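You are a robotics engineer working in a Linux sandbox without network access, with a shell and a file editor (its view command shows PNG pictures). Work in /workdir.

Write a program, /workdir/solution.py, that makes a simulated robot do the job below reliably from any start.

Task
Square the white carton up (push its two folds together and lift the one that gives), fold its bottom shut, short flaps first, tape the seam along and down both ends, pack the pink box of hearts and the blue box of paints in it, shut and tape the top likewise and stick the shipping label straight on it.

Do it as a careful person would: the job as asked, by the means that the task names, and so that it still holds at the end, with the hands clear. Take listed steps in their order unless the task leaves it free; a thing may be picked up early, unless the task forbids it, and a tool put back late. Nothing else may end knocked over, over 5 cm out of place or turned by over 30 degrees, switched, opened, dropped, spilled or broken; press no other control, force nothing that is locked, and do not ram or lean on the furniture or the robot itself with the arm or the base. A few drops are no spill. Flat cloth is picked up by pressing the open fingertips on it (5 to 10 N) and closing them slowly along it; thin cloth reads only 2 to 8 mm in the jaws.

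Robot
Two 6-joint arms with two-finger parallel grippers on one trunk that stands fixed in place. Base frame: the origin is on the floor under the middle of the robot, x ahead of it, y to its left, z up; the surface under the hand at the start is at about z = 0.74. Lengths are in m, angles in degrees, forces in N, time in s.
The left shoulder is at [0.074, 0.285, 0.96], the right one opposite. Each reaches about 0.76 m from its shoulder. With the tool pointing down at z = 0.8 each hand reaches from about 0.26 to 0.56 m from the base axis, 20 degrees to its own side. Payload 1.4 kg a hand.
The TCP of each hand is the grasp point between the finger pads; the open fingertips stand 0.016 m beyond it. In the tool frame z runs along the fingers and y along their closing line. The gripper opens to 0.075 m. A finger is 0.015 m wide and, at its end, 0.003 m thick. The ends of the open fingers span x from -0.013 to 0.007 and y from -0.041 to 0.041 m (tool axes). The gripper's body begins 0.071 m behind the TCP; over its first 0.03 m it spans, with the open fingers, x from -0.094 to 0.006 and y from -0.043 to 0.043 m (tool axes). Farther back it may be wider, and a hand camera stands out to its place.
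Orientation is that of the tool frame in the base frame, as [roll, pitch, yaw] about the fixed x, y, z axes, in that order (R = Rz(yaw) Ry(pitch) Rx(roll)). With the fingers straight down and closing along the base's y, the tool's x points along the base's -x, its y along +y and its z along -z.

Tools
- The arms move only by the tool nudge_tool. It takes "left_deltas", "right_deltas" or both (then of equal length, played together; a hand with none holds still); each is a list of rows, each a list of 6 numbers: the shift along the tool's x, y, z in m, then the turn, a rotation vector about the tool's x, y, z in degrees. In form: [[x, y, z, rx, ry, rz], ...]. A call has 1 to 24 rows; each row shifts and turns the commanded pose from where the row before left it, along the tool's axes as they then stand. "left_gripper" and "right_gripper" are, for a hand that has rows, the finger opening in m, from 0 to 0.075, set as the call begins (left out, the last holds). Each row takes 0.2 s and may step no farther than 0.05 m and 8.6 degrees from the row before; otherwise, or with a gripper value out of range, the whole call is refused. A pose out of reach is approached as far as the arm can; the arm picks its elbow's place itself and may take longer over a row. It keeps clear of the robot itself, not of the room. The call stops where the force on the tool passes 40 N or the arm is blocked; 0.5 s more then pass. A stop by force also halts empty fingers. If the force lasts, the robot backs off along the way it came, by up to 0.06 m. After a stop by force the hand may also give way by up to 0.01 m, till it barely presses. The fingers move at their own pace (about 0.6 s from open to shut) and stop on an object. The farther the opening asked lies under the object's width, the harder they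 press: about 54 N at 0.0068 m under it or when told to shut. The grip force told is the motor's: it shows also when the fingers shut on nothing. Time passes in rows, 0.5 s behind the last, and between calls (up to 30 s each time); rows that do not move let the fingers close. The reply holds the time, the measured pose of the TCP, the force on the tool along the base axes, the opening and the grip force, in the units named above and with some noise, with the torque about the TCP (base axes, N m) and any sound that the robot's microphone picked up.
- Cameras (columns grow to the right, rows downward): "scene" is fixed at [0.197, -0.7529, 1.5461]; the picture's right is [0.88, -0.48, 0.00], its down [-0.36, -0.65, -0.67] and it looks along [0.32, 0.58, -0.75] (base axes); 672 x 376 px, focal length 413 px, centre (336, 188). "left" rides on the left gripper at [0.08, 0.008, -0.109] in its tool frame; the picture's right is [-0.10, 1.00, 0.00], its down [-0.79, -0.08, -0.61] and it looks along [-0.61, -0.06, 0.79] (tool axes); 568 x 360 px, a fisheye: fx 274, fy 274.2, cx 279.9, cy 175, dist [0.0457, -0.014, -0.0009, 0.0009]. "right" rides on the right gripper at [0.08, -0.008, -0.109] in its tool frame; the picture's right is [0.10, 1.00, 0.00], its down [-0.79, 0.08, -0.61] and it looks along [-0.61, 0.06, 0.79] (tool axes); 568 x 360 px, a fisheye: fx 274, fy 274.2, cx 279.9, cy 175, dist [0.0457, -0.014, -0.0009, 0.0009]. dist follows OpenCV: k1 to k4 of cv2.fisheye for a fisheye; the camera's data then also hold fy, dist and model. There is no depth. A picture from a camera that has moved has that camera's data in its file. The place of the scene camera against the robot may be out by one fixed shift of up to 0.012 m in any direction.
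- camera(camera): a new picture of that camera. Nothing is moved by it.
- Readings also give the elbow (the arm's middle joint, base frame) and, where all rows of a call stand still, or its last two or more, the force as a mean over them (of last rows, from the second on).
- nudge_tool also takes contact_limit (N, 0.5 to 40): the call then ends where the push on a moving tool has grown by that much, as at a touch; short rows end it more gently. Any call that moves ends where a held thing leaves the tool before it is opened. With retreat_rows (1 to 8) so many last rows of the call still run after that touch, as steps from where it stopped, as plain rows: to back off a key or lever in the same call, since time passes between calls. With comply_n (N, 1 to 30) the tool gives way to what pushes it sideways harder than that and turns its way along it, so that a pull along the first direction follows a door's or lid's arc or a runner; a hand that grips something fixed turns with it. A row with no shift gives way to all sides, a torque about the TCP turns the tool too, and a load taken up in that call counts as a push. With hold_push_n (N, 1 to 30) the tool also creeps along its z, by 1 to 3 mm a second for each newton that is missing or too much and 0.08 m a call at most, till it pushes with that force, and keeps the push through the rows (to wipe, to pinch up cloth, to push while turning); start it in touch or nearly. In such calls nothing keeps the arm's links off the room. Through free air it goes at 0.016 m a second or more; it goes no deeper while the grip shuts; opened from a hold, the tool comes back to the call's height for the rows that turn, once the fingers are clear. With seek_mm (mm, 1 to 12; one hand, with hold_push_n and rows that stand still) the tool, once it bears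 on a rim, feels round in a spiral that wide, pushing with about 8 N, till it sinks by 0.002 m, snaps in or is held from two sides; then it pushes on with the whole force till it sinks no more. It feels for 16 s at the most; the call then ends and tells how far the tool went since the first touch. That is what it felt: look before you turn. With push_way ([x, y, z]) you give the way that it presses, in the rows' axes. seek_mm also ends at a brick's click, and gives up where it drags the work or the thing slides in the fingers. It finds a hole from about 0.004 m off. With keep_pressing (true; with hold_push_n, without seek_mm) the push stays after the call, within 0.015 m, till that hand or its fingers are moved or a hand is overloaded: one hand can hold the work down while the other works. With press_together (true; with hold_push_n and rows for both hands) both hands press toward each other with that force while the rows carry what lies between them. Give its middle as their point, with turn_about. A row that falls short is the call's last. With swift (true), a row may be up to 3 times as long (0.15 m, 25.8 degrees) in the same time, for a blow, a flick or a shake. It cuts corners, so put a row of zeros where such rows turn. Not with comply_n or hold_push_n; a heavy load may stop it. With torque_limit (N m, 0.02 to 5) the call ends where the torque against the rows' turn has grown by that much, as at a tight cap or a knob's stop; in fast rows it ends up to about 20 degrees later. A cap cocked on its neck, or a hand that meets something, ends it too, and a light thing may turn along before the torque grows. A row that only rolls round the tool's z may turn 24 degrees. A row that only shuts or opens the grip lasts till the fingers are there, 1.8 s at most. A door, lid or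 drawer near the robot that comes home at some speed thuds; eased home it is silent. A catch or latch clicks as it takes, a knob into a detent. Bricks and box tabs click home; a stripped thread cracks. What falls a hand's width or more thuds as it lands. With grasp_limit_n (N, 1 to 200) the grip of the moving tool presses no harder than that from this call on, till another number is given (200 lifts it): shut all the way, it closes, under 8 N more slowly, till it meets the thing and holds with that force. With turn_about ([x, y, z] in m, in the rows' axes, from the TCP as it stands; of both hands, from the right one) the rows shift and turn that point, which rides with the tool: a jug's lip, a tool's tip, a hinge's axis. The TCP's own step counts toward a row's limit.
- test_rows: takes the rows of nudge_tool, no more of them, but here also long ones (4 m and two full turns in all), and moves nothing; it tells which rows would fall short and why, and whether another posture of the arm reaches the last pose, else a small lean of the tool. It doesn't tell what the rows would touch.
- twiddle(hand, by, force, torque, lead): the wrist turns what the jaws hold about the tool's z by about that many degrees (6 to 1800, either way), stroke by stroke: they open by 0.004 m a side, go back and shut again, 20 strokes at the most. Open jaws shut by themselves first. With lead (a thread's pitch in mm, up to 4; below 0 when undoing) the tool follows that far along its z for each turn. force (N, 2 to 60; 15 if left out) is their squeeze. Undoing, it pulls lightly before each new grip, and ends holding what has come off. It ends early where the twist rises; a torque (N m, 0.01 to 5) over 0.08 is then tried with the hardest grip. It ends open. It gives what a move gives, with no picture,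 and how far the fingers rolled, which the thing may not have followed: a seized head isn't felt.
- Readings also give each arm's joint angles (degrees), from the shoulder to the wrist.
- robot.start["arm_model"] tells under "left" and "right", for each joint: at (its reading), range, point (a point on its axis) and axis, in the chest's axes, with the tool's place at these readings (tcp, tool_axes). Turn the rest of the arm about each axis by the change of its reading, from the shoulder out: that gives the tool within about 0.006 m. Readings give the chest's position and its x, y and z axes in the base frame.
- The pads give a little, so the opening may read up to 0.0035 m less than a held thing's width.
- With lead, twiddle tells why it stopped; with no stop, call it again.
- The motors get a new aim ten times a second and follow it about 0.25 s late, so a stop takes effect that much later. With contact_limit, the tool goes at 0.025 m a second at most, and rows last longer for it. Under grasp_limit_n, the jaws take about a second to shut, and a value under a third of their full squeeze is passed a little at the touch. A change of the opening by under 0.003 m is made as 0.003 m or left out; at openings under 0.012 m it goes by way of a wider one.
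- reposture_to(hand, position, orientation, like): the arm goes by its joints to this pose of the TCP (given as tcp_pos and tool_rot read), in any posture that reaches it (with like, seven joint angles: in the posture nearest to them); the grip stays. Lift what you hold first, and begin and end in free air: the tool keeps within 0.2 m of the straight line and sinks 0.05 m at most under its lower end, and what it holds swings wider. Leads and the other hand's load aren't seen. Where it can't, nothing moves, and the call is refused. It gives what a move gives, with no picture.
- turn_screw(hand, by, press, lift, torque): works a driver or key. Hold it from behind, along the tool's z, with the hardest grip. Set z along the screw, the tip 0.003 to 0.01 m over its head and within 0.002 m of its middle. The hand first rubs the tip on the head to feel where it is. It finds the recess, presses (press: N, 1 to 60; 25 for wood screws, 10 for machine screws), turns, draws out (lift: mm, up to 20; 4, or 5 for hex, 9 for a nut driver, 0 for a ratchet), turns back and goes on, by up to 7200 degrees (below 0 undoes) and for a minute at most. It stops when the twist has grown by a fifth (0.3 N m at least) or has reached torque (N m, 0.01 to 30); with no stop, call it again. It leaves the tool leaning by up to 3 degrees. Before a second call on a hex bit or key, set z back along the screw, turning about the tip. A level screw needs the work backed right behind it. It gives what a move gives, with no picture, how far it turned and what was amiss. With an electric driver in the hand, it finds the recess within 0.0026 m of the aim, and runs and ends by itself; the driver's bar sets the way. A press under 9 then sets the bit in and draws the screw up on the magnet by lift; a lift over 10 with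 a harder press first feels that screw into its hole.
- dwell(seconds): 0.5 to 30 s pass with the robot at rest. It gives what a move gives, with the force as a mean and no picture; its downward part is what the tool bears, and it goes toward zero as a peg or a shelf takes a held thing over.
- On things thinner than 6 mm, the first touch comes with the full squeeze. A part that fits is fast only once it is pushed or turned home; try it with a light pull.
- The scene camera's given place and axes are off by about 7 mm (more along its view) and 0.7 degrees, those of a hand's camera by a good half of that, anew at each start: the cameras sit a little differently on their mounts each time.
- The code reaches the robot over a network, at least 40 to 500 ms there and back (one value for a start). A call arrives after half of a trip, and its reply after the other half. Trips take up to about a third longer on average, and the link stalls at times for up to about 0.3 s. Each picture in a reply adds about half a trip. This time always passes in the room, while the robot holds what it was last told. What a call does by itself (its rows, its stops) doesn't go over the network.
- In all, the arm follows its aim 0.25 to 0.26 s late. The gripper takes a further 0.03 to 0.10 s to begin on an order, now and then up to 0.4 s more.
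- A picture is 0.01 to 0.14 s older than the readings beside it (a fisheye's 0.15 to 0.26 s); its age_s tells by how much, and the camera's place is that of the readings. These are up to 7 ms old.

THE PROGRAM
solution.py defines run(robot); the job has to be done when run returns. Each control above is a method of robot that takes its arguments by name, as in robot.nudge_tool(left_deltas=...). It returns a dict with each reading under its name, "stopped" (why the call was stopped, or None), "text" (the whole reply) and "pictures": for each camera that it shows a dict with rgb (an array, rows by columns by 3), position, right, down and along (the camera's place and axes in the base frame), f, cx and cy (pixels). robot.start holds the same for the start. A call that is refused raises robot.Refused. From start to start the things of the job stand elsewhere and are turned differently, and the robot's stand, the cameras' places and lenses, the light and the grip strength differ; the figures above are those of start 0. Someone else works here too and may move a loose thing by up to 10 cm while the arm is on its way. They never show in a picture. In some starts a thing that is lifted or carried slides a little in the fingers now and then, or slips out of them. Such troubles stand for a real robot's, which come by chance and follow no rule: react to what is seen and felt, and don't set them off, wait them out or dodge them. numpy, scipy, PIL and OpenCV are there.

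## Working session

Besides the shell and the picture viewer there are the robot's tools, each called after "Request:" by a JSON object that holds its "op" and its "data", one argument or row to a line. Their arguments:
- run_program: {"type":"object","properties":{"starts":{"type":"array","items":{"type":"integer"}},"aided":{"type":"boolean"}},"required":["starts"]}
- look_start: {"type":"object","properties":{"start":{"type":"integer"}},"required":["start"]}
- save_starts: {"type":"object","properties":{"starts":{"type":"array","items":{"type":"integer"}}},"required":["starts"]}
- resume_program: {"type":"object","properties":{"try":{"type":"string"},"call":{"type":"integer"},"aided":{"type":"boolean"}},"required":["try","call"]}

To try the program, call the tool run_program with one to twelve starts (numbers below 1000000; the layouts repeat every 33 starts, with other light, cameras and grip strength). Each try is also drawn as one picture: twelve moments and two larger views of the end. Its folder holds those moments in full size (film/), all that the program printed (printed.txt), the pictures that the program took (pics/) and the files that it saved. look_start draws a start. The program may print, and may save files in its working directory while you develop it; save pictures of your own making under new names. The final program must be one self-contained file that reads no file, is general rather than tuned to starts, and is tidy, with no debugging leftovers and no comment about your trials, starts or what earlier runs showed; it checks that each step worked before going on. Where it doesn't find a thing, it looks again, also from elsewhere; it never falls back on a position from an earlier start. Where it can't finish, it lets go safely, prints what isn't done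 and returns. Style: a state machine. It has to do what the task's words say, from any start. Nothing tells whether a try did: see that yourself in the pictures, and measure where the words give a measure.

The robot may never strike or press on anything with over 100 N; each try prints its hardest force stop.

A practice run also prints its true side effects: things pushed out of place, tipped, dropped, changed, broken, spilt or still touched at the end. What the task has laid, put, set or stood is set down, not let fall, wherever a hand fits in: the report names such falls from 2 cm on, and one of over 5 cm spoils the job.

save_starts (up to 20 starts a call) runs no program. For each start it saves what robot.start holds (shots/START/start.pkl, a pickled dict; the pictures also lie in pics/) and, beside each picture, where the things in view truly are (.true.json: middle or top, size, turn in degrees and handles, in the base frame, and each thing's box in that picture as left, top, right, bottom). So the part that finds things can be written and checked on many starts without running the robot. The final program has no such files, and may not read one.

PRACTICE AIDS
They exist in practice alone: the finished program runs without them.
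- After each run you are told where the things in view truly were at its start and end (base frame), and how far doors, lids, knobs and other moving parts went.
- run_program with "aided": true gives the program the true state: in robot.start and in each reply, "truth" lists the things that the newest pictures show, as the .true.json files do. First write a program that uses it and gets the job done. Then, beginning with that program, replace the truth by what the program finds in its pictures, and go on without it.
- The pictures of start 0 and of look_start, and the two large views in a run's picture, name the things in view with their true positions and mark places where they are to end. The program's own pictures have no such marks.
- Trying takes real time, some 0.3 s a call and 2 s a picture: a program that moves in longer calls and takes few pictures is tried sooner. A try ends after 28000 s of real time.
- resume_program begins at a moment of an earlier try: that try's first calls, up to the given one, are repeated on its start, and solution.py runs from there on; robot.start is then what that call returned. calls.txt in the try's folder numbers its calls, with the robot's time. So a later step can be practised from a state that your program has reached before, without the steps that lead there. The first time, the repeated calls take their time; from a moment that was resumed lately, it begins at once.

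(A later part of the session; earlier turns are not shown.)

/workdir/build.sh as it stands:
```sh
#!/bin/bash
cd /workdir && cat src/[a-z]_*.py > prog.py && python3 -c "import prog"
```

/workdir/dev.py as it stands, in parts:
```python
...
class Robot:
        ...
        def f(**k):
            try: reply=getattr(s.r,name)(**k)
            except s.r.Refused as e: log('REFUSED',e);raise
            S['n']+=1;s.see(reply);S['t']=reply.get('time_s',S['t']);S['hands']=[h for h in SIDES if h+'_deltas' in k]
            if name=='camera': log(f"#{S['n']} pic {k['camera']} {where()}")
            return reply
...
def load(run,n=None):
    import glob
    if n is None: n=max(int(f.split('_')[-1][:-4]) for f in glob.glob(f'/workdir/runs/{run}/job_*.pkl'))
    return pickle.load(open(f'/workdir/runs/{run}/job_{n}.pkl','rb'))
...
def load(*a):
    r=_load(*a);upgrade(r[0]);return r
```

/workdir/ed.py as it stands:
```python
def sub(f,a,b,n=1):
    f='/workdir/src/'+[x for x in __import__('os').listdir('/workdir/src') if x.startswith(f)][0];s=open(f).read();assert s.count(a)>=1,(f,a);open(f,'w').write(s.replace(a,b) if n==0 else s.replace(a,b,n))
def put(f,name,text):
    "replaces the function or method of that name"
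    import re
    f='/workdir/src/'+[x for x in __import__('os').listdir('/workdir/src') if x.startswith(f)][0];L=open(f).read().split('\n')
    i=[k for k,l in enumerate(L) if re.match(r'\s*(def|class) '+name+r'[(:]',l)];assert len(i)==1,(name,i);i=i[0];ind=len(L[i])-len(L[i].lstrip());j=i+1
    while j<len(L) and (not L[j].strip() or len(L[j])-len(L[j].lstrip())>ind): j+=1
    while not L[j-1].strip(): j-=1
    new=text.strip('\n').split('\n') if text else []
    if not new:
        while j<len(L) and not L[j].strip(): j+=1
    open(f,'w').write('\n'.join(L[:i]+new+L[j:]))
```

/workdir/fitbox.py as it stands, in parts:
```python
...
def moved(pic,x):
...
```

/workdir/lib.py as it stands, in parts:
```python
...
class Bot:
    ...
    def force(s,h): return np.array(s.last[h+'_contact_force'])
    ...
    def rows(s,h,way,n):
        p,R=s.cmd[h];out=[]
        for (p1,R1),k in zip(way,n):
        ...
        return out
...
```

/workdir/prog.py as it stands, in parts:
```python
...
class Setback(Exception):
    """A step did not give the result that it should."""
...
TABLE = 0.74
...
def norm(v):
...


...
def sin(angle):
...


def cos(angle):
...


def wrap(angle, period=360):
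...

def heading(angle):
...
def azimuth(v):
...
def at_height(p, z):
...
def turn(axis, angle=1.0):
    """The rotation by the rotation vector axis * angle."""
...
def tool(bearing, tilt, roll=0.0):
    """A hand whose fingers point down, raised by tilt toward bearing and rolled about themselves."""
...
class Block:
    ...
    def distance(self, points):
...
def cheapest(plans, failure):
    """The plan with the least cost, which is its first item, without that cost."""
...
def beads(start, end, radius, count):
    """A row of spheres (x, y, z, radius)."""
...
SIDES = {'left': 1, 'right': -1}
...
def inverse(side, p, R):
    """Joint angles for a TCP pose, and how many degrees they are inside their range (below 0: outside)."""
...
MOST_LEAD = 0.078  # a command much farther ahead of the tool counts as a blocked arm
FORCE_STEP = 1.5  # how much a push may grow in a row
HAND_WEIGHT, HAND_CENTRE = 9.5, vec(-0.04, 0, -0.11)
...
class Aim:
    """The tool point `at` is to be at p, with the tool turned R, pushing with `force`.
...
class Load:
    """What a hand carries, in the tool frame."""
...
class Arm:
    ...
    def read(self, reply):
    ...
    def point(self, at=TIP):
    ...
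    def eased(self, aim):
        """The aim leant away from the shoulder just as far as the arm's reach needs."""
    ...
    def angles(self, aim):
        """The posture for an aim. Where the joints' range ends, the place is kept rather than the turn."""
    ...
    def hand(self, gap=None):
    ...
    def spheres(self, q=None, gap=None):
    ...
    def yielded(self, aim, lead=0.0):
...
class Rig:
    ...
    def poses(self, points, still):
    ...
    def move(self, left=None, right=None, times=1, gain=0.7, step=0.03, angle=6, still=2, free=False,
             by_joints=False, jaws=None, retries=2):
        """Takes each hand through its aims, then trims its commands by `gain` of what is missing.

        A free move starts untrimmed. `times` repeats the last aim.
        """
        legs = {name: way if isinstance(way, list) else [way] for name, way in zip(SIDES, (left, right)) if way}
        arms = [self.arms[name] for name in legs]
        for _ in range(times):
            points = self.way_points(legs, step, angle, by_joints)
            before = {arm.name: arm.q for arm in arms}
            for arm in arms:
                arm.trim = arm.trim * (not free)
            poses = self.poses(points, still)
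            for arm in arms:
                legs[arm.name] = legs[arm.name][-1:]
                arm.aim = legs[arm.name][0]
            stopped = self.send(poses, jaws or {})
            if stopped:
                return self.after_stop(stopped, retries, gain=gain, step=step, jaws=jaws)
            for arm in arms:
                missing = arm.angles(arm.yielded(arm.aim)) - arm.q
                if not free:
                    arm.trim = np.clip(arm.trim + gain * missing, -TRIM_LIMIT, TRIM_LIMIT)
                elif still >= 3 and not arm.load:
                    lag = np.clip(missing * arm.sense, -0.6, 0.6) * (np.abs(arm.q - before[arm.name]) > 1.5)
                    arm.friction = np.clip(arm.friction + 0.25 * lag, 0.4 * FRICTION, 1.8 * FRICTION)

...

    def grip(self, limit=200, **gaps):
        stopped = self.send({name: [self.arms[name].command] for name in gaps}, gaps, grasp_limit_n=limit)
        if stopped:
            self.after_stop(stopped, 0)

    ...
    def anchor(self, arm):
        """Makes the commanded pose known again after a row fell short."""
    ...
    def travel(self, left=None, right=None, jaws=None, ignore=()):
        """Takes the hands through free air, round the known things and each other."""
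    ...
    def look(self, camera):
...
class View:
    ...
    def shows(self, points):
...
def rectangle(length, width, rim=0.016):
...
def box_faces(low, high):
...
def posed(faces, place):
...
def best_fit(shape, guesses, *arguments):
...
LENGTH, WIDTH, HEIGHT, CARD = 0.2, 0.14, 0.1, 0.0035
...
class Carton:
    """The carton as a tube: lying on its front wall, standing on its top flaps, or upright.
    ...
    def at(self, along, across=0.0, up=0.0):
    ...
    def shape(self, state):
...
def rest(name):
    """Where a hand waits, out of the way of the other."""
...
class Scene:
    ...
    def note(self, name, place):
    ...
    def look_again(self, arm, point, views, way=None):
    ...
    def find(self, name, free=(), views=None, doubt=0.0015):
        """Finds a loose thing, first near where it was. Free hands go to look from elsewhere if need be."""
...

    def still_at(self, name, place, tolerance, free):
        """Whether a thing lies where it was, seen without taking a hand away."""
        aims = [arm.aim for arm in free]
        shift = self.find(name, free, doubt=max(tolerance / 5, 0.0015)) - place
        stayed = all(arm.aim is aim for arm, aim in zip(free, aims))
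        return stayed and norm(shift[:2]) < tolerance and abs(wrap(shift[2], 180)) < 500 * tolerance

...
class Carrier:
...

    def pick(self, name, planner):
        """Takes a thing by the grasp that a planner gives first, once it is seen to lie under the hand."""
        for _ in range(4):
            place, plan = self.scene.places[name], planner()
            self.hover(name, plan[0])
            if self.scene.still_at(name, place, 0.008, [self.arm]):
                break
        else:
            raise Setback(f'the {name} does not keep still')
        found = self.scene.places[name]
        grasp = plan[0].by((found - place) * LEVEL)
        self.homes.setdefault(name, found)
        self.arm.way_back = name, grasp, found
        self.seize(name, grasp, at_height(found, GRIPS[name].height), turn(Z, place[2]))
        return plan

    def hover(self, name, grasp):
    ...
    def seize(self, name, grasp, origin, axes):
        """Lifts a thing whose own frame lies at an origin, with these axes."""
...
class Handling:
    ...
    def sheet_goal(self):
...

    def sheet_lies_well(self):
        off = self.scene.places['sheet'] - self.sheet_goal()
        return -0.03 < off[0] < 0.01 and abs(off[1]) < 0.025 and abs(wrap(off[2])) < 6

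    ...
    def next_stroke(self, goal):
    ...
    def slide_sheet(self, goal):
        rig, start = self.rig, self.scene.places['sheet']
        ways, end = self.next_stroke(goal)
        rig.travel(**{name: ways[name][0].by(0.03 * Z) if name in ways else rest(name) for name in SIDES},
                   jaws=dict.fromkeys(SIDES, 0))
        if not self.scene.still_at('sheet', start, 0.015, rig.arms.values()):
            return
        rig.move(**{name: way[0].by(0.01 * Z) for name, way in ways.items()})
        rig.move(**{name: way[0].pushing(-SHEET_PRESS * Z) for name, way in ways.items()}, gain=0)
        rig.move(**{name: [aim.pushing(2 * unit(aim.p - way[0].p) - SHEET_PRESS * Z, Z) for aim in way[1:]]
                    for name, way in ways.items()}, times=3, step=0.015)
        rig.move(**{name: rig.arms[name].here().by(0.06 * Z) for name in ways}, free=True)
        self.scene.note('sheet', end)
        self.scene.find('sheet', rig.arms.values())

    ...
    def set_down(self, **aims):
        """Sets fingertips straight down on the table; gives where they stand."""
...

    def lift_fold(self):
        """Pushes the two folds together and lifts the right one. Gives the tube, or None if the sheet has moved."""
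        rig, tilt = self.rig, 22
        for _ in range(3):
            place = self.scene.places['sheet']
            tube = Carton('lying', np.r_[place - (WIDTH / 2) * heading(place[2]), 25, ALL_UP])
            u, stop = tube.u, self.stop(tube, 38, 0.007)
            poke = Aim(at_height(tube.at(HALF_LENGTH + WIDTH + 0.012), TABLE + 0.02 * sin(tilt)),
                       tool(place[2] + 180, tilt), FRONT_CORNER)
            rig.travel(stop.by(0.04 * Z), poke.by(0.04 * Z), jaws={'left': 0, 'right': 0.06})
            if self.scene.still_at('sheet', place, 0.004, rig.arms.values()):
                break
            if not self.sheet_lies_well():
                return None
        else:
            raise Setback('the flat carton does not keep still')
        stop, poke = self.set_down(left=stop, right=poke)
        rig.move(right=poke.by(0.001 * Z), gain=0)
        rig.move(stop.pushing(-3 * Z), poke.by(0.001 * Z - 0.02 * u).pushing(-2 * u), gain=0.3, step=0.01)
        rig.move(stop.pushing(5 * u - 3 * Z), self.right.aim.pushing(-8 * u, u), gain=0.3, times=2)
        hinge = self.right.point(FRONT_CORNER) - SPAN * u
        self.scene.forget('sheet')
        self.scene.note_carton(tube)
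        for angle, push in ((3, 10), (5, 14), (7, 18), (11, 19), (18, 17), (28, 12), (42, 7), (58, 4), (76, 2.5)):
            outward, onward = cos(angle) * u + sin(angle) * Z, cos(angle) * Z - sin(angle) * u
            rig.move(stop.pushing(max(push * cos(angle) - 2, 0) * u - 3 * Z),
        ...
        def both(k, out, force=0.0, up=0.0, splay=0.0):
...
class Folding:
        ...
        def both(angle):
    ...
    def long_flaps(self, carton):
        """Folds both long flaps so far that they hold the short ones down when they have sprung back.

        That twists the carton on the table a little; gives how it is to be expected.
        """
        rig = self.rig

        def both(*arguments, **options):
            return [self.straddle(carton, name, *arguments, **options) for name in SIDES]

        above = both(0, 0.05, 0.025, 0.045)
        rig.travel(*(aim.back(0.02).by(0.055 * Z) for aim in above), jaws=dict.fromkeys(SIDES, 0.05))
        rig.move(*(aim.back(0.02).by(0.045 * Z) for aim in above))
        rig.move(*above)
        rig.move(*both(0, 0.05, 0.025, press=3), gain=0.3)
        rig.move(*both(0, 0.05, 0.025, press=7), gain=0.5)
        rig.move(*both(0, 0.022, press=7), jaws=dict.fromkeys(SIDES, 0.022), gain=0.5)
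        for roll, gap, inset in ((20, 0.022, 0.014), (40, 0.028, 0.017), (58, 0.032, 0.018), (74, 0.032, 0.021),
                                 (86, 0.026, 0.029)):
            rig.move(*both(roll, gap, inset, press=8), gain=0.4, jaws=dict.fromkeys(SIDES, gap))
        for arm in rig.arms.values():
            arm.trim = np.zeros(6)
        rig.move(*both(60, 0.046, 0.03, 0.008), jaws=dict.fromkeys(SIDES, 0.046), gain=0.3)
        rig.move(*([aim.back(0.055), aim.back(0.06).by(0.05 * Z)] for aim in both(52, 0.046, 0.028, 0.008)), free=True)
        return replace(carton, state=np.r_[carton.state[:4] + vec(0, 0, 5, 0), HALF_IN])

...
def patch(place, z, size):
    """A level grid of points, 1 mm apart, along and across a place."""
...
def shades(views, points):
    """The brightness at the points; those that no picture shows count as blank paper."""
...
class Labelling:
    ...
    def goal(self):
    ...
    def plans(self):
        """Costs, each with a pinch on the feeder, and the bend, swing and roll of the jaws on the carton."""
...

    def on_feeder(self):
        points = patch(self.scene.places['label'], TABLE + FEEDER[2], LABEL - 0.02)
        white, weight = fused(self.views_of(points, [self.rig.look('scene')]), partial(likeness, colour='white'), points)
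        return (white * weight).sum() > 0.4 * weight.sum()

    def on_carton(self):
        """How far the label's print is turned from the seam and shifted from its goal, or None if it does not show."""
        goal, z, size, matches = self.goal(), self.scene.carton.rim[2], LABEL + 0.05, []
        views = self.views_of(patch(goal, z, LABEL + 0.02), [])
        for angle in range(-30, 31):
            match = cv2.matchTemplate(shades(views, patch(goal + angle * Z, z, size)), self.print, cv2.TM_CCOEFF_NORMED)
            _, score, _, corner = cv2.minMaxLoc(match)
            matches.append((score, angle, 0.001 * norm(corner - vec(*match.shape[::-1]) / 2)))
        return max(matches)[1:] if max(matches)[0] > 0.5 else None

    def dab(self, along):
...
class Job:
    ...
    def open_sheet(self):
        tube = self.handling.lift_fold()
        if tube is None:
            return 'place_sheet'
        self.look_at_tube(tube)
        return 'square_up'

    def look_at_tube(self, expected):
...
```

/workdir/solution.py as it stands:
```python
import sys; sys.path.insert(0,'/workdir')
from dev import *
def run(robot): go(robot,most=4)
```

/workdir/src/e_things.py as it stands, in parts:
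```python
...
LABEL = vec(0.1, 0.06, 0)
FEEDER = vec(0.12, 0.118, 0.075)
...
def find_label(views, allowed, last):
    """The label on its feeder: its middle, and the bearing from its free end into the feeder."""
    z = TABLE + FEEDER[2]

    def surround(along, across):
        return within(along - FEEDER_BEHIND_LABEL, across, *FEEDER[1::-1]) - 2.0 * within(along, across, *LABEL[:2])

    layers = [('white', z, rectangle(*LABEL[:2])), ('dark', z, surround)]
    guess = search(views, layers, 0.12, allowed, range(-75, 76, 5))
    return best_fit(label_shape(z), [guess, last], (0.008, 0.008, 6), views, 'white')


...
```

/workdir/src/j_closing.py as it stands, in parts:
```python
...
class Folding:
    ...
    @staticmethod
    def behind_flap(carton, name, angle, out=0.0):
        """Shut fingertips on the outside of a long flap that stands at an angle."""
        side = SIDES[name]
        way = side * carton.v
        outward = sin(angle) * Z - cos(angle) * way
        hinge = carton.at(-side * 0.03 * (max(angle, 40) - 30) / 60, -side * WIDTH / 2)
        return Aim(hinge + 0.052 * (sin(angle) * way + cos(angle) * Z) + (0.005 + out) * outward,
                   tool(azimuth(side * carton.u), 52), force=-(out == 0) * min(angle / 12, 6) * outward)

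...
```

```bash
cd /workdir && python3 - <<'E'
from ed import *
# astray guard
sub('b','''            for arm in arms:
                missing = arm.angles(arm.yielded(arm.aim)) - arm.q
''','''            if free and any(norm(arm.point(arm.aim.at) - arm.aim.p) > ASTRAY for arm in arms):
                return self.after_straying(arms, retries, by_joints=by_joints, jaws=jaws)
            for arm in arms:
                missing = arm.angles(arm.yielded(arm.aim)) - arm.q
''')
sub('b','''    def grip(self, limit=200, **gaps):''','''    def after_straying(self, arms, retries, **options):
        """A hand that ends far from its aim may have another command than thought."""
        goals = {arm.name: arm.aim for arm in arms}
        for arm in arms:
            self.anchor(arm)
        if retries <= 0:
            raise Setback('a hand does not get to its aim')
        self.move(**goals, **options, free=True, retries=retries - 2)

    def grip(self, limit=200, **gaps):''')
sub('b','''FORCE_STEP = 1.5''','''ASTRAY = 0.05
FORCE_STEP = 1.5''')
put('j','behind_flap','''
    def behind_flap(self, carton, name, angle, out=0.0):
        """Shut fingertips on the outside of a long flap that stands at an angle."""
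        side = SIDES[name]
        way = side * carton.v
        outward = sin(angle) * Z - cos(angle) * way
        hinge = carton.at(-side * 0.03 * (max(angle, 40) - 30) / 60, -side * WIDTH / 2)
        return Aim(hinge + 0.052 * (sin(angle) * way + cos(angle) * Z) + (0.005 + out) * outward,
                   tool(azimuth(side * carton.u), 52), force=-(out == 0) * min(angle / 12, 6) * outward)
''')
E
grep -n "behind_flap" -B2 src/j_closing.py | head -20; cat > t44.py <<'E'
from dev import *
import glob
run='101_start59'
for n in sorted(int(f.split('_')[-1][:-4]) for f in glob.glob(f'runs/{run}/job_*.pkl'))[:10]:
    job,st,T=load(run,n);print(n,st,{k:(np.round(t['centre'],3).tolist(),t['yaw']) for k,t in T.items() if 'label' in k or 'feeder' in k}, job.scene.places.get('label'), job.scene.carton and job.scene.carton.state[:4])
E
python3 t44.py; ./lg 95 135 101_start59 | grep -v "fit " | cut -c1-150; cat dryrun.py
```

```text
98-
99-    @staticmethod
100:    def behind_flap(self, carton, name, angle, out=0.0):
--
112-
113-        def both(angle, out=0.0):
114:            return {name: self.behind_flap(carton, name, angle, out) for name in SIDES}
0 survey {'shipping label': ([0.559, 0.266, 0.815], -117.0), 'label feeder': ([0.589, 0.251, 0.777], -117.0)} None None
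28 clear_work_place {'shipping label': ([0.559, 0.266, 0.815], -117.0), 'label feeder': ([0.589, 0.251, 0.777], -117.0)} [  0.554   0.275 -25.632] None
46 clear_work_place {'shipping label': ([0.559, 0.266, 0.815], -117.0), 'label feeder': ([0.589, 0.251, 0.777], -117.0)} [  0.554   0.275 -25.632] None
64 place_sheet {'shipping label': ([0.559, 0.266, 0.815], -117.0), 'label feeder': ([0.589, 0.251, 0.777], -117.0)} [  0.554   0.275 -25.632] None
75 place_sheet {'shipping label': ([0.559, 0.266, 0.815], -117.0), 'label feeder': ([0.589, 0.251, 0.777], -117.0)} [  0.554   0.275 -25.632] None
88 open_sheet {'shipping label': ([0.559, 0.266, 0.815], -117.0), 'label feeder': ([0.589, 0.251, 0.777], -117.0)} [  0.554   0.275 -25.632] None
114 square_up {'shipping label': ([0.559, 0.266, 0.815], -117.0), 'label feeder': ([0.589, 0.251, 0.777], -117.0)} [  0.554   0.275 -25.632] [  0.402   0.02  -91.39   28.658]
132 stand_up {'shipping label': ([0.567, 0.287, 0.815], -155.0), 'label feeder': ([0.589, 0.252, 0.777], -117.0)} [  0.554   0.275 -25.632] [  0.401   0.025 -90.263  84.254]
152 fold_short_flaps {'shipping label': ([0.567, 0.287, 0.815], -155.0), 'label feeder': ([0.589, 0.252, 0.777], -117.0)} [  0.554   0.275 -25.632] [  0.443  -0.063 -89.22   86.16 ]
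174 fold_long_flaps {'shipping label': ([0.567, 0.287, 0.815], -155.0), 'label feeder': ([0.589, 0.252, 0.777], -117.0)} [  0.554   0.275 -25.632] [  0.437  -0.068 -88.065  88.927]
#95 set_down:2066 l e[-8 1 -2] 1d F[0 1 1] R2 g0 r e[-2 0 -2] 1d F[0 0 1] R6 g60 BW=178 |402 0 742 y-90 t0
#96 set_down:2067 l e[-7 0 -1] 2d F[1 1 -2] R6 g0 r e[-1 0 -1] 0d F[0 0 -3] R1 g60 BW=178 |402 0 742 y-90 t0
#97 lift_fold:2087 r e[-1 0 -1] 0d F[0 0 1] R2 g60 BW=178 |402 0 742 y-90 t0
#98 lift_fold:2088 l e[-2 -1 -1] 1d F[0 1 -2] R8 g0 r e[1 4 0] 1d F[0 1 1] R2 g60 BW=178 |401 2 742 y-90 t0
#99 lift_fold:2089 l e[1 1 0] 1d F[0 -4 -1] R6 g0 r e[-2 11 0] 2d F[0 7 -1] R8 g60 BW=178 |399 10 742 y-90 t0
#100 lift_fold:2089 l e[1 0 0] 0d F[0 -4 -1] R8 g0 r e[-3 12 -1] 0d F[0 8 -2] R10 g60 BW=178 |400 10 742 y-90 t0
#101 lift_fold:2095 l e[1 1 0] 1d F[0 -7 -1] R9 g0 r e[0 1 -1] 0d F[0 10 0] R12 g60 L50/10 BW=178 |400 11 744 y-90 t1
#102 lift_fold:2095 l e[1 1 -1] 1d F[0 -11 -1] R13 g0 r e[-1 1 -2] 1d F[0 14 -1] R17 g60 L73/15 BW=178 |400 11 745 y-90 t1
#103 lift_fold:2095 l e[1 1 -1] 1d F[0 -15 0] R15 g0 L54/12 r e[-1 0 -3] 1d F[0 16 0] R17 g60 L81/17 BW=173 |399 11 742 y-91 t0
#104 lift_fold:2095 l e[1 2 -1] 1d F[0 -16 0] R15 g0 L54/13 r e[-3 0 -3] 1d F[0 16 -1] R17 g60 L82/17 BW=169 |399 11 742 y-90 t0
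#105 lift_fold:2095 l e[1 2 0] 1d F[0 -14 0] R14 g0 L50/11 r e[-1 1 -3] 0d F[-1 16 -2] R16 g60 L80/17 BW=162 |399 11 742 y-90 t0
#106 lift_fold:2095 l e[1 1 0] 0d F[0 -9 -1] R9 g0 r e[1 3 -2] 0d F[0 11 -4] R13 g60 L54/11 BW=151 |399 11 742 y-90 t0
#107 lift_fold:2095 l e[1 1 0] 0d F[0 -4 -1] R6 g0 r e[3 0 -7] 1d F[-1 7 -2] R7 g61 BW=140 |400 11 742 y-91 t0
#108 lift_fold:2095 l e[1 1 0] 0d F[0 -1 -2] R5 g0 r e[2 -3 -7] 1d F[0 5 -3] R6 g61 BW=124 |400 11 742 y-91 t0
#109 lift_fold:2095 l e[1 1 0] 0d F[0 -1 -2] R6 g0 r e[1 -4 -5] 1d F[0 4 -4] R8 g60 BW=106 |399 10 743 y-91 t1
#110 lift_fold:2098 l e[-1 1 0] 0d F[0 0 0] R0 g0 r e[5 1 2] 1d F[0 0 1] R2 g60 BW=153 |398 10 742 y-91 t0
#111 lift_fold:2100 l e[1 1 0] 0d F[0 -1 -1] R2 g0 BW=153 |398 10 742 y-91 t0
== #114 193s square_up
#115 over_bend:2115 l e[1 0 -1] 0d F[0 1 1] R3 g0 r e[-1 -1 -4] 0d F[0 0 1] R3 g50 BW=153 |398 10 742 y-91 t0
#116 set_down:2065 l e[-5 -2 -4] 1d F[0 2 1] R2 g0 BW=153 |398 10 742 y-91 t0
#117 set_down:2065 l e[1 0 1] 1d F[0 1 1] R2 g0 BW=153 |398 10 742 y-91 t0
#118 set_down:2066 l e[0 0 1] 0d F[0 1 1] R4 g0 BW=153 |398 10 742 y-91 t0
#119 set_down:2067 l e[0 0 -1] 0d F[0 1 -2] R6 g0 BW=153 |398 10 742 y-91 t0
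#120 over_bend:2117 r e[-2 -1 -1] 1d F[0 0 0] R2 g50 BW=156 |398 20 742 y-91 t0
#121 over_bend:2119 r e[-2 -18 -5] 4d F[1 6 -2] R6 g51 BW=141 |399 23 742 y-91 t0
#122 over_bend:2119 r e[-2 -6 12] 1d F[1 7 -4] R10 g50 BW=108 |400 26 742 y-91 t0
#123 over_bend:2119 r e[0 16 -2] 2d F[0 -1 1] R3 g50 BW=68 |400 26 744 y-91 t1
#124 over_bend:2120 r e[1 12 2] 3d F[-1 -2 -2] R7 g51 BW=68 |400 26 744 y-91 t1
#125 over_bend:2121 l e[3 1 0] 1d F[-1 -1 -1] R4 g0 BW=69 |400 26 742 y-91 t0
#126 over_bend:2124 r e[0 6 5] 2d F[0 0 -5] R5 g51 BW=62 |400 26 742 y-91 t0
#127 over_bend:2124 r e[1 7 5] 2d F[0 0 -5] R5 g51 BW=52 |400 26 742 y-91 t0
#128 over_bend:2124 r e[-1 2 6] 1d F[0 0 -6] R7 g50 L40/4 BW=45 |399 19 742 y-92 t0
#129 over_bend:2125 r e[-3 2 -4] 0d F[0 -2 2] R2 g50 BW=96 |399 19 742 y-92 t0
== #132 226s square_up
== #132 226s stand_up
#133 tumble:2159 r e[-3 -1 -5] 1d F[0 0 1] R2 g0 BW=96 |399 19 742 y-92 t0
#135 tumble:2159 l e[-6 1 -4] 1d F[0 0 0] R3 g0 BW=96 |399 19 742 y-92 t0
"kinematic dry run over true layouts"
from prog import *
import prog,pickle,lay,sys,time
np.set_printoptions(precision=3,suppress=True,linewidth=200)
F=pickle.load(open('found.pkl','rb'))
def layout(s):
    k=[r for r in F if r.endswith(f'start{s}')]
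    if k: return F[k[0]]
    T=lay.load(s);c=T.get('white carton') or dict(centre=[0.47,-0.12,0],yaw=-100);tp={'sheet':vec(*(c['centre']+0.07*heading(c['yaw']))[:2],c['yaw'])}
    for n,k in(('pink box','pink box of hearts'),('blue box','blue box of paints'),('label','shipping label')): tp[n]=vec(*T[k]['centre'][:2],T[k]['yaw']+90)
    g=T.get('red tape gun') or dict(centre=[c['centre'][0]+0.05,c['centre'][1]-0.35,0],yaw=10)
    tp['gun']=vec(*(g['centre']+turn(Z,g['yaw'])@vec(-0.057,-0.016,0))[:2],g['yaw'])
    fr=min(0.35,tp['label'][0]-0.36)
    return tp,(fr,min(0.54,tp['label'][1]+0.35)),Block(vec(fr+0.5,-0.2,TABLE),vec(0.14,0.44,0.54))
class Dry(Rig):
    worst=[]
    def send(s,poses,jaws,**k):
        for n in poses:
            a=s.arms[n];a.q=a.angles(a.aim);a.p,a.R=a.pose(a.q);a.command=a.reading=(a.p,a.R)
        for n,g in jaws.items(): s.arms[n].gap=max(g,0.05 if k.get('grasp_limit_n')==15 else 0.021*('grasp_limit_n' in k))
        import traceback
        fr=[f for f in traceback.extract_stack() if f.filename.endswith('prog.py') and f.name not in('send','move','travel','grip','go','roll','<genexpr>')][-1]
        for n in poses:
            a=s.arms[n];sp=a.spheres()[6:];o={k:(b.distance(sp[:,:3])-sp[:,3]).min() for k,b in s.obstacles.items() if k not in('carton','sheet')}
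            o['table']+=0.012;o['arm']=sphere_gap(a.spheres(),s.other(a).spheres())-0.02
            s.log.append((f'{fr.name}:{fr.lineno}',n[0],a.margin(a.aim),o))
def make(s):
    class R: start=pickle.load(open(f'shots/{s}/start.pkl','rb'))
    job=Job(R);job.rig.__class__=Dry;job.rig.log=[];tp,tb,lf=layout(s);sc=job.scene;sc.front,sc.left_end=tb
    for n,p in tp.items(): sc.note(n,p)
    job.rig.obstacles['leaflet']=lf
    sc.find=lambda n,*a,**k: sc.places[n]
    def measure(e,*a,**k): sc.note_carton(e[0]);return e[0]
    sc.surveyed=True;sc.in_carton=lambda n,a:sc.packed.append(n) or True;sc.views_of_ends=lambda:[];prog.tape_lengths=lambda c,v:vec(.05,.2,.05)
    sc.measure=measure
    return job
def report(job,skip=()):
    L=job.rig.log;m=min(L,key=lambda l:l[2]);o=f'margin {m[2]:.0f} {m[1]} {m[0]}'
    for k in sorted({k for l in L for k in l[3]}):
        c=[l for l in L if k in l[3] and not any(l[0].startswith(a) and k.startswith(b) for a,b in skip)]
        if not c: continue
        m=min(c,key=lambda l:l[3][k])
        if m[3][k]<0.006: o+=f' | {k} {m[3][k]*1e3:.0f} {m[1]} {m[0]}'
    return o
if __name__=='__main__':
  for s in map(int,sys.argv[2:]) if sys.argv[2:] else range(33):
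    job=make(s);st='clear_work_place';seq=[];t=time.time()
    try:
        while st and st!=sys.argv[1] and len(seq)<60: seq.append(st);st=job.enter(st)
    except Setback as e: print('SETBACK',st,e)
    P=job.scene.places
    print(s,'%.0fs'%(time.time()-t),seq.count('clear_work_place')-1,seq.count('place_sheet')-1,np.round([job.scene.front,job.scene.left_end],2),*(P[k].round(2) for k in('sheet','pink box','blue box')),report(job,[('pick','pink'),('pick','blue'),('pick','gun'),('let_go','table'),('pick','table')]))
```

```bash
cd /workdir && python3 - <<'E'
from ed import *
sub('j','''    @staticmethod
    def behind_flap(self, carton, name, angle, out=0.0):''','''    @staticmethod
    def behind_flap(carton, name, angle, out=0.0):''')
sub('j','''        def both(angle, out=0.0):
            return {name: self.behind_flap(carton, name, angle, out) for name in SIDES}

        rig.travel(**{name: aim.by(0.035 * Z) for name, aim in both(start, 0.016).items()}, jaws=dict.fromkeys(SIDES, 0))
''','''        def both(angle, out=0.0, up=0.0):
            return {name: arm.eased(self.behind_flap(carton, name, angle, out).by(up * Z)) for name, arm in rig.arms.items()}

        rig.travel(**both(start, 0.016, 0.035), jaws=dict.fromkeys(SIDES, 0))
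''')
put('g','still_at','''
    def approach(self, name, hover, tolerance, free):
        """Brings the hands near a thing by a function that plans for its noted place, till it is seen to lie there.

        Gives the plan, and the place that it was made for.
        """
        confirmed = False
        for _ in range(4):
            plan, place = hover(), self.places[name]
            if confirmed:
                return plan, place
            aims = [arm.aim for arm in free]
            shift = self.find(name, free, doubt=max(0.4 * tolerance, 0.0015)) - place
            confirmed = norm(shift[:2]) < tolerance and abs(wrap(shift[2], 180)) < 500 * tolerance
            if confirmed and all(arm.aim is aim for arm, aim in zip(free, aims)):
                return plan, place
        raise Setback(f'the {name} does not keep still')
''')
put('h','pick','''
    def pick(self, name, planner):
        """Takes a thing by the grasp that a planner gives first, once it is seen to lie under the hand."""
        def hover():
            plan = planner()
            self.hover(name, plan[0])
            return plan

        plan, place = self.scene.approach(name, hover, 0.008, [self.arm])
        found = self.scene.places[name]
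        grasp = plan[0].by((found - place) * LEVEL)
        self.homes.setdefault(name, found)
        self.arm.way_back = name, grasp, found
        self.seize(name, grasp, at_height(found, GRIPS[name].height), turn(Z, place[2]))
        return plan
''')
sub('i','''        rig, start = self.rig, self.scene.places['sheet']
        ways, end = self.next_stroke(goal)
        rig.travel(**{name: ways[name][0].by(0.03 * Z) if name in ways else rest(name) for name in SIDES},
                   jaws=dict.fromkeys(SIDES, 0))
        if not self.scene.still_at('sheet', start, 0.015, rig.arms.values()):
            return
''','''        rig = self.rig

        def hover():
            ways, end = self.next_stroke(goal)
            rig.travel(**{name: ways[name][0].by(0.03 * Z) if name in ways else rest(name) for name in SIDES},
                       jaws=dict.fromkeys(SIDES, 0))
            return ways, end

        (ways, end), _ = self.scene.approach('sheet', hover, 0.015, rig.arms.values())
''')
sub('i','''        """Pushes the two folds together and lifts the right one. Gives the tube, or None if the sheet has moved."""
        rig, tilt = self.rig, 22
        for _ in range(3):
            place = self.scene.places['sheet']
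            tube = Carton('lying', np.r_[place - (WIDTH / 2) * heading(place[2]), 25, ALL_UP])
            u, stop = tube.u, self.stop(tube, 38, 0.007)
            poke = Aim(at_height(tube.at(HALF_LENGTH + WIDTH + 0.012), TABLE + 0.02 * sin(tilt)),
                       tool(place[2] + 180, tilt), FRONT_CORNER)
            rig.travel(stop.by(0.04 * Z), poke.by(0.04 * Z), jaws={'left': 0, 'right': 0.06})
            if self.scene.still_at('sheet', place, 0.004, rig.arms.values()):
                break
            if not self.sheet_lies_well():
                return None
        else:
            raise Setback('the flat carton does not keep still')
        stop, poke = self.set_down(left=stop, right=poke)
''','''        """Pushes the two folds together and lifts the right one. Gives the tube as it is to be expected."""
        rig = self.rig
        (tube, stop, poke), _ = self.scene.approach('sheet', self.hover_over_folds, 0.004, rig.arms.values())
        u, (stop, poke) = tube.u, self.set_down(left=stop, right=poke)
''')
sub('i','''    def lift_fold(self):''','''    def hover_over_folds(self):
        if not self.sheet_lies_well(0.01):
            raise Setback('the flat carton has moved')
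        place, tilt = self.scene.places['sheet'], 22
        tube = Carton('lying', np.r_[place - (WIDTH / 2) * heading(place[2]), 25, ALL_UP])
        stop = self.stop(tube, 38, 0.007)
        poke = Aim(at_height(tube.at(HALF_LENGTH + WIDTH + 0.012), TABLE + 0.02 * sin(tilt)),
                   tool(place[2] + 180, tilt), FRONT_CORNER)
        self.rig.travel(stop.by(0.04 * Z), poke.by(0.04 * Z), jaws={'left': 0, 'right': 0.06})
        return tube, stop, poke

    def lift_fold(self):''')
put('i','sheet_lies_well','''
    def sheet_lies_well(self, slack=0.0):
        off = self.scene.places['sheet'] - self.sheet_goal()
        return (np.abs(off + 0.01 * X) < vec(0.02, 0.025, 6) + slack * vec(1, 1, 200)).all()
''')
sub('z','''        tube = self.handling.lift_fold()
        if tube is None:
            return 'place_sheet'
        self.look_at_tube(tube)
''','''        self.look_at_tube(self.handling.lift_fold())
''')
put('k','peel','''
    def hover(self):
        """Looks at the label from two sides, and takes the open jaws in front of it."""
        scene, views = self.scene, []
        for _ in range(2):
            views = scene.look_again(self.left, at_height(scene.places['label'], LABEL_HEIGHT), views)
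        self.print = shades(views, patch(scene.find('label', [self.left], views), LABEL_HEIGHT, LABEL - 0.008))
        pinch, self.hold = cheapest(self.plans(), 'the label is out of reach')
        self.rig.travel(left=pinch.back(0.045), jaws={'left': 0.03})
        return pinch

    def peel(self):
        rig = self.rig
        rig.travel(right=rest('right'))
        pinch, place = self.scene.approach('label', self.hover, 0.02, [self.left])
        self.scene.note('label', place)
        rig.move(left=pinch.back(0.025), times=2)
        rig.move(left=pinch, times=2, step=0.01)
        rig.grip(left=0)
        self.left.load = Load('label', 0, TIP, beads(TIP, TIP + 0.07 * Z, 0.02, 3))
        way = heading(place[2])
        for up, back in ((0.01, 0.004), (0.025, 0.01), (0.05, 0.02), (0.09, 0.03)):
            rig.move(left=pinch.by(up * Z - back * way), gain=0, step=0.008)
''')
put('k','views_of','''
    def print_near(self, place, z, views):
        """How far the label's print is turned and shifted from a place, or None if it does not show there."""
        matches = []
        for angle in range(-30, 31):
            match = cv2.matchTemplate(shades(views, patch(place + angle * Z, z, LABEL + 0.05)), self.print,
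                                      cv2.TM_CCOEFF_NORMED)
            _, score, _, corner = cv2.minMaxLoc(match)
            matches.append((score, angle, 0.001 * norm(corner - vec(*match.shape[::-1]) / 2)))
        return max(matches)[1:] if max(matches)[0] > 0.5 else None
''')
put('k','on_feeder','''
    def on_feeder(self):
        """Whether the print still shows on the feeder, to the left hand from where it is or from above."""
        place = self.scene.places['label']
        views = [self.rig.look('left')] if self.left.load else \\
            self.scene.look_again(self.left, at_height(place, LABEL_HEIGHT), [], -Z)
        return self.print_near(place, LABEL_HEIGHT, views) is not None
''')
put('k','on_carton','''
    def on_carton(self):
        z, views = self.scene.carton.rim[2], []
        points = patch(self.goal(), z, LABEL + 0.02)
        for _ in range(3):
            views = self.scene.look_again(self.right, points.mean((0, 1)), views, -Z)
            if np.any([view.shows(points) for view in views], 0).mean() > 0.9:
                break
        return self.print_near(self.goal(), z, views)
''')
sub('k',"TABLE + FEEDER[2]","LABEL_HEIGHT",0)
E
grep -n "FEEDER" src/*.py; cat src/e_things.py | sed -n 1,193p
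```

```text
src/e_things.py:11:FEEDER = vec(0.12, 0.118, 0.075)
src/e_things.py:12:FEEDER_BEHIND_LABEL = 0.033
src/e_things.py:156:    z = TABLE + FEEDER[2]
src/e_things.py:159:        return within(along - FEEDER_BEHIND_LABEL, across, *FEEDER[1::-1]) - 2.0 * within(along, across, *LABEL[:2])
src/e_things.py:193:        'label': (FEEDER + 0.02 * X, (FEEDER_BEHIND_LABEL - 0.01) * X), **{name: (BOXES[name][0], ZERO) for name in BOXES}}


# ---------------------------------------------------------------- the things

LENGTH, WIDTH, HEIGHT, CARD = 0.2, 0.14, 0.1, 0.0035
LONG_FLAP, SHORT_FLAP = 0.07, 0.066
SHEET = vec(LENGTH + WIDTH + CARD, HEIGHT + 2 * LONG_FLAP, 0.011)
BOXES = {'pink box': (vec(0.115, 0.055, 0.04), 'red'), 'blue box': (vec(0.12, 0.048, 0.035), 'blue')}
PACKING_ORDER = list(BOXES)
LABEL = vec(0.1, 0.06, 0)
FEEDER = vec(0.12, 0.118, 0.075)
FEEDER_BEHIND_LABEL = 0.033

# The gun's frame has its origin where the handle is gripped, x toward the roller and z up as it lies.
GUN_HEIGHT = TABLE + 0.029
GUN_ROLLER, GUN_ROLL = vec(0.192, -0.029, 0), vec(0.088, 0.0275, 0)
GUN_FACES = np.vstack([box_faces((-0.1, -0.0105, -0.015), (0.027, 0.0105, 0.015)),
                       disc_faces(GUN_ROLL + 0.025 * Z, 0.037)])
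GUN_HULL = np.vstack([*GUN_FACES[:2], *(disc_faces(middle + z * Z, radius)[:, 1] for z in (-0.029, 0.027)
                                        for middle, radius in ((GUN_ROLL, 0.051), (GUN_ROLLER, 0.014)))])
GUN_RESTS = vec((0, 0), (0, 180), (-21, -90), (47, -90), (-6, 90))  # pitch and roll: on either side, or on an edge


def block_at(place, size, shift=ZERO):
    """The block of a thing that stands on the table, reaching down into it."""
    return Block(at_height(place, TABLE + size[2] - 0.2) + turn(Z, place[2]) @ shift, at_height(size, 0.4), place[2])


def anywhere(points):
    return (np.abs(points[..., 1] + 0.1) < 0.65) & (points[..., 0] < 0.78)


def near(place, distance):
    return lambda points: norm(points[..., :2] - place[:2]) < distance


def sheet_shape(place):
    """The two upper panels of the flat carton."""
    left, crease, right = vec(-SHEET[0] / 2, 0, 0.006), vec(WIDTH - SHEET[0] / 2, 0, 0.011), vec(SHEET[0] / 2, 0, 0.011)
    half = SHEET[1] / 2 * Y
    return posed(np.array([quad(left, half, crease - left), quad(crease, half, right - crease)]) + TABLE * Z, place)


def find_sheet(views, allowed, last):
    """The flat carton's middle, and the bearing from its short upper panel to its long one."""
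    slit = np.array([(u, w * side, TABLE + 0.01) for u in np.linspace(-0.036, -0.024, 9)
                     for w in np.linspace(0.06, 0.11, 10) for side in (1, -1)])

    def slit_darkness(found):
        points = posed(slit, found.state)
        shades = [view.sample(view.rgb, view.project(points))[view.shows(points), 1] for view in views]
        return np.mean([1 - np.percentile(s, 15) / np.percentile(s, 85) for s in shades if len(s) > 40] or 0)

    guess = search(views, [('white', TABLE + 0.01, rectangle(*SHEET[:2], 0.03))], 0.25, allowed)
    fits = [best_fit(sheet_shape, [guess, last], (0.01, 0.01, 4), views, 'white')]
    fits.append(fit(sheet_shape, fits[0].state - np.sign(fits[0].state[2] + 90) * 180 * Z, (0.01, 0.01, 4), views, 'white'))
    return max(fits, key=slit_darkness)


def box_shape(size):
    return lambda place: posed(box_faces((*-size[:2] / 2, TABLE), (*size[:2] / 2, TABLE + size[2])), place)


def find_box(name, views, allowed, last):
    """A box with its white label up; one that has fallen may show a plain face instead."""
    size, colour = BOXES[name]

    def border(along, across):
        return rectangle(*size[:2] + 0.004, 0.03)(along, across) - 2 * within(along, across, *size[:2] - 0.012)

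    def found(size, layers):
        return best_fit(box_shape(size), [search(views, layers, 0.1, allowed), last], (0.008, 0.008, 8), views, colour)

    fits = [found(size, [(colour, TABLE + size[2] - 0.002, border),
                         ('white', TABLE + size[2], rectangle(*size[:2] - 0.014, 0.008))])]
    if fits[0].support < WELL_SEEN:
        fits += [found(each, [(colour, TABLE + each[2], rectangle(*each[:2], 0.03))]) for each in (size, size[[0, 2, 1]])]
    return max(fits, key=lambda each: each.support)


def gun_shape(place):
    return posed(GUN_FACES + GUN_HEIGHT * Z, place)


def find_gun(views, allowed, last):
    def core(along, across):
        radius = np.hypot(along - GUN_ROLL[0], across - GUN_ROLL[1])
        return 2.0 * (radius < 0.036) - (radius < 0.054)

    layers = [('red', GUN_HEIGHT + 0.026, core),
              ('red', GUN_HEIGHT + 0.012, lambda along, across: rectangle(0.12, 0.026)(along + 0.038, across))]
    guess = search(views, layers, 0.15, allowed, range(0, 360, 5))
    return best_fit(gun_shape, [guess, last], (0.008, 0.008, 5), views, 'red')


def gun_pose(state):
    """The gun's origin and axes for (x, y, the gap under it, bearing, pitch, roll); the state may be a stack."""
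    R = Rotation.from_euler('ZYX', state[..., 3:], degrees=True).as_matrix()
    return state[..., :3] + (TABLE - (R[..., 2, :] @ GUN_HULL.T).min(-1))[..., None] * Z, R


def gun_colours(states, views, images):
    """For handle, hub and roll at these states: how much of their colour shows in images of red and of tape,
    and how much of them is in view."""
    ring = np.array([heading(angle) for angle in range(0, 360, 60)])
    points = np.vstack([np.linspace(-0.088 * X, 0.015 * X, 6), GUN_ROLL + 0.026 * Z + 0.022 * ring,
                        GUN_ROLL + 0.046 * ring, GUN_ROLLER])
    p, R = gun_pose(states)
    points, total, weight = points @ np.swapaxes(R, 1, 2) + p[:, None], 0, 1.0
    for view, image in zip(views, images):
        red, tape, free = np.moveaxis(view.sample(image, view.project(points)), -1, 0)
        facing = np.clip(3 * (unit(view.position - p) * R[:, :, 2]).sum(1), 0, 1)[:, None]
        shown = free * np.c_[np.full((len(p), 6), 1.5), np.repeat(facing, 6, 1), np.full((len(p), 7), 0.7)]
        total += (shown * np.c_[red[:, :12], np.maximum(tape, facing * red)[:, 12:]]).sum(1)
        weight += shown.sum(1)
    return total, weight


def search_fallen_gun(views, bases, reach, rests):
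    """The gun's likeliest state round some base points (x, y, height over the table), after its score."""
    random = np.random.default_rng(0)
    sharp = [np.dstack([likeness(view, 'red'), likeness(view, 'tape'), np.float32(view.free)]) for view in views]
    kinds = vec(*((*base, bearing, *rest) for base, bearing, rest in product(bases, range(0, 360, 45), rests)))[:, None]
    states = kinds + random.uniform(-1, 1, (len(kinds), 1200, 6)) * vec(reach, reach, 0, 23, 0, 0)
    for scale in 0.8 ** np.arange(12):
        images = [cv2.GaussianBlur(image, (0, 0), 2 + 9 * scale ** 2) for image in sharp]
        states[..., 2] = np.abs(states[..., 2])
        shown, in_view = np.moveaxis([gun_colours(each, views, images) for each in states], 1, 0)
        unsteady = np.tanh(norm((states - kinds) / vec(np.inf, np.inf, 0.03, np.inf, 30, 30)))
        scores = (shown - 0.4 * (1 - scale) * in_view) / len(views) - 0.8 * unsteady
        best = np.take_along_axis(states, np.argsort(-scores)[:, :6, None], 1)
        jitter = scale * random.normal(size=(len(kinds), 150, 6)) * vec(0.02, 0.02, 0.003, 14, 6, 8)
        states = np.hstack([best, np.repeat(best, 25, 1) + jitter])
    return scores.max(), best[scores.max(1).argmax(), 0]


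def fallen_gun_shape(state):
    p, R = gun_pose(state)
    return p + GUN_FACES @ R.T


def refit_fallen_gun(views, state):
    """Fits the gun's outline from a rough state, or, unless that fits plainly better, from the nearest way to rest."""
    resting = np.r_[state[:2], state[2] * (state[2] > 0.06), state[3], GUN_RESTS[norm(wrap(GUN_RESTS - state[4:])).argmin()]]
    fits = [fit(fallen_gun_shape, guess, (0.012, 0.012, loose / 1000, 8, loose, loose), views, 'red')
            for guess, loose in ((resting, 1), (state, 8))]
    return fits[int(fits[1].support > fits[0].support + 0.08)]


def label_shape(z):
    return lambda place: posed(box_faces((*-LABEL[:2] / 2, z), (*LABEL[:2] / 2, z))[-1:], place)


def find_label(views, allowed, last):
    """The label on its feeder: its middle, and the bearing from its free end into the feeder."""
    z = TABLE + FEEDER[2]

    def surround(along, across):
        return within(along - FEEDER_BEHIND_LABEL, across, *FEEDER[1::-1]) - 2.0 * within(along, across, *LABEL[:2])

    layers = [('white', z, rectangle(*LABEL[:2])), ('dark', z, surround)]
    guess = search(views, layers, 0.12, allowed, range(-75, 76, 5))
    return best_fit(label_shape(z), [guess, last], (0.008, 0.008, 6), views, 'white')


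def find_table(views):
    """Where the wooden table begins ahead of the robot, and where it ends on the left."""
    grid = table_grid(TABLE, 0.004)
    warmth, weight = fused(views, lambda view: view.rgb @ np.float32([1, 0, -0.6]), grid)
    xs, ys = grid[0, :, 0], grid[:, 0, 1]
    ahead = np.median(warmth[np.abs(ys + 0.1) < 0.45], 0)
    front = xs[2 + np.argmax((ahead[4:] - ahead[:-4]) * (xs[2:-2] < 0.42) * (xs[2:-2] > 0.14))]
    redness = fused(views, lambda view: view.rgb @ np.float32([1, -1, 0]), grid)[0]
    across = np.median(redness[:, np.abs(xs - front - 0.17) < 0.15], 1)
    return front, ys[3 + np.argmax((across[:-6] - across[6:]) * (ys[3:-3] > 0.25))]


def find_leaflet(marks, things):
    """A block round the marks that stand above the table and belong to none of the things."""
    above = (marks[:, 2] > TABLE + 0.02) & (marks[:, 2] < TABLE + 0.2) & (np.abs(marks[:, 0] - 0.72) < 0.2)
    marks = marks[above & (np.abs(marks[:, 1] + 0.2) < 0.45) & np.all([b.distance(marks) > 0.03 for b in things], 0)]
    for reach in (0.3, 0.28):
        marks = marks[norm((marks - np.median(marks, 0)) * vec(2.5, 1, 0)) < reach]
    bearing = -np.degrees(np.linalg.lstsq(np.c_[marks[:, 1:], np.ones(len(marks))], marks[:, 0], rcond=None)[0][0])
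    low, high = np.percentile(marks @ turn(Z, bearing), [2, 98], axis=0) + np.outer([-1, 1], vec(0.025, 0.05, 0))
    return Block(at_height(turn(Z, bearing) @ (low + high) / 2, TABLE), at_height(high - low, 0.54), bearing)


FINDERS = {'sheet': find_sheet, 'gun': find_gun, 'label': find_label, **{name: partial(find_box, name) for name in BOXES}}

# The size of the block that each thing fills, and the shift of its middle from the thing's place.
ROOM = {'sheet': (SHEET, ZERO), 'gun': (vec(0.31, 0.125, 0.058), vec(0.055, 0.016, 0)),
        'label': (FEEDER + 0.02 * X, (FEEDER_BEHIND_LABEL - 0.01) * X), **{name: (BOXES[name][0], ZERO) for name in BOXES}}
```

```bash
cd /workdir && python3 - <<'E'
from ed import *
sub('e','FEEDER_BEHIND_LABEL = 0.033','FEEDER_BEHIND_LABEL, LABEL_HEIGHT = 0.033, TABLE + FEEDER[2]')
put('e','label_shape','''
def label_shape(place):
    return posed(box_faces((*-LABEL[:2] / 2, LABEL_HEIGHT), (*LABEL[:2] / 2, LABEL_HEIGHT))[-1:], place)
''')
sub('e','''    z = TABLE + FEEDER[2]

    def surround''','''    def surround''')
sub('e',"[('white', z, rectangle(*LABEL[:2])), ('dark', z, surround)]","[('white', LABEL_HEIGHT, rectangle(*LABEL[:2])), ('dark', LABEL_HEIGHT, surround)]")
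sub('e','best_fit(label_shape(z), [guess','best_fit(label_shape, [guess')
s=open('dryrun.py').read()
s=s.replace("""        for n in poses:
            a=s.arms[n];a.q=a.angles(a.aim);""","""        rows={n:np.array([inverse(SIDES[n],*P)[0] for P in poses[n][::2]]) for n in poses}
        for n in poses:
            a=s.arms[n];a.q=a.angles(a.aim);""")
s=s.replace("sp=a.spheres()[6:];o={k:(b.distance(sp[:,:3])-sp[:,3]).min()","sp=(a.spheres()[None] if a.aim.force.any() else a.spheres(np.vstack([rows[n][1:],a.q])))[:,6:];o={k:(b.distance(sp[...,:3])-sp[...,3]).min()")
s=s.replace("sc.views_of_ends=lambda:[]","sc.views_of_ends=lambda v:[];sc.look_again=lambda *a:[];prog.shades=lambda *a:0;job.labelling.on_feeder=lambda:False;job.labelling.on_carton=lambda:(0,0)")
s=s.replace("m[3][k]<0.006","m[3][k]<0.010")
s=s.replace("[('pick','pink'),('pick','blue'),('pick','gun'),('let_go','table'),('pick','table')]","[('seize','pink'),('seize','blue'),('seize','gun'),('','table'),('peel','label')]")
open('dryrun.py','w').write(s)
E
./build.sh && (timeout 550 python3 dryrun.py stand_up $(seq 0 16) > /tmp/d1 2>&1 & timeout 550 python3 dryrun.py stand_up $(seq 17 32) > /tmp/d2 2>&1; wait; cat /tmp/d1 /tmp/d2 | sed 's/\[[^]]*\]//g' | cut -c1-220)
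```

```text
0 8s 2 2     margin 28 r lift_fold:2119 | blue box 10 l let_go:1744 | pink box 3 l over_bend:2142
1 8s 2 1     margin 12 l hover:2068 | gun 6 r set_down:2088
2 5s 2 2     margin 16 l seize:1737
3 8s 2 1     margin 11 l hover:2068 | gun 6 r set_down:2088 | pink box 7 l over_bend:2142
4 7s 2 1     margin 19 l hover:2068 | gun 6 r set_down:2088 | pink box 7 l over_bend:2142
5 7s 2 1     margin 28 r lift_fold:2119 | blue box 9 l let_go:1744 | gun 7 r set_down:2088 | label 9 l seize:1737 | pink box 7 l over_bend:2142
6 8s 2 2     margin 15 l hover:2068
7 7s 2 2     margin 21 l seize:1737 | pink box 7 l over_bend:2142
8 4s 2 1     margin 16 l seize:1737 | gun 9 r set_down:2088 | pink box 6 l over_bend:2142
9 9s 2 1     margin 14 l hover:2068 | gun 6 r set_down:2088
10 5s 1 1     margin 11 l hover:2068 | blue box 9 l over_bend:2142 | gun 6 r set_down:2088
11 5s 1 1     margin 28 r lift_fold:2119 | gun 8 r set_down:2088
12 8s 2 1     margin 18 l hover:2068 | pink box 7 l over_bend:2142
13 7s 2 1     margin 8 l hover:2068 | blue box 10 l let_go:1744 | pink box 3 l over_bend:2142
14 8s 2 2     margin 9 l slide_sheet:2077 | blue box 9 l let_go:1744 | gun 6 r set_down:2088 | pink box 9 l over_bend:2142
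15 7s 2 2     margin 17 l put:1749
16 8s 2 1     margin 12 l hover:1724
17 2s 1 1     margin 13 l hover:2068
18 7s 2 1     margin 10 l hover:2068 | gun 8 r set_down:2088 | pink box 7 l over_bend:2142
19 8s 2 1     margin 11 l hover:2068 | blue box 9 l let_go:1744 | pink box 8 l over_bend:2142
20 6s 2 1     margin 14 l seize:1737 | blue box 10 l let_go:1744 | gun 8 r set_down:2088
21 5s 1 1     margin 8 l hover:2068
22 7s 2 1     margin 26 l seize:1737 | gun 6 r set_down:2088 | pink box 7 l over_bend:2142
23 7s 2 2     margin 15 l put:1749 | blue box 9 l over_bend:2142 | pink box 5 l over_bend:2142
24 5s 2 1     margin 14 l seize:1737 | pink box 7 l over_bend:2142
25 8s 2 1     margin 16 l hover:2068 | blue box 9 l let_go:1744 | pink box 9 l over_bend:2142
26 7s 2 2     margin 28 r lift_fold:2119 | blue box 9 l let_go:1744 | label -4 l over_bend:2142
27 9s 2 2     margin 12 l hover:2068 | pink box 7 l over_bend:2142
28 4s 2 1     margin 17 l seize:1737
29 7s 2 2     margin 25 l slide_sheet:2077 | gun 8 r set_down:2088 | pink box 7 l over_bend:2142
30 5s 2 1     margin 12 l hover:2068 | leaflet 5 r hover:2068 | pink box 6 l over_bend:2142
31 9s 2 2     margin 18 l hover:2068 | pink box 7 l over_bend:2142
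32 4s 2 1     margin 18 l seize:1737 | pink box 6 l over_bend:2142
```

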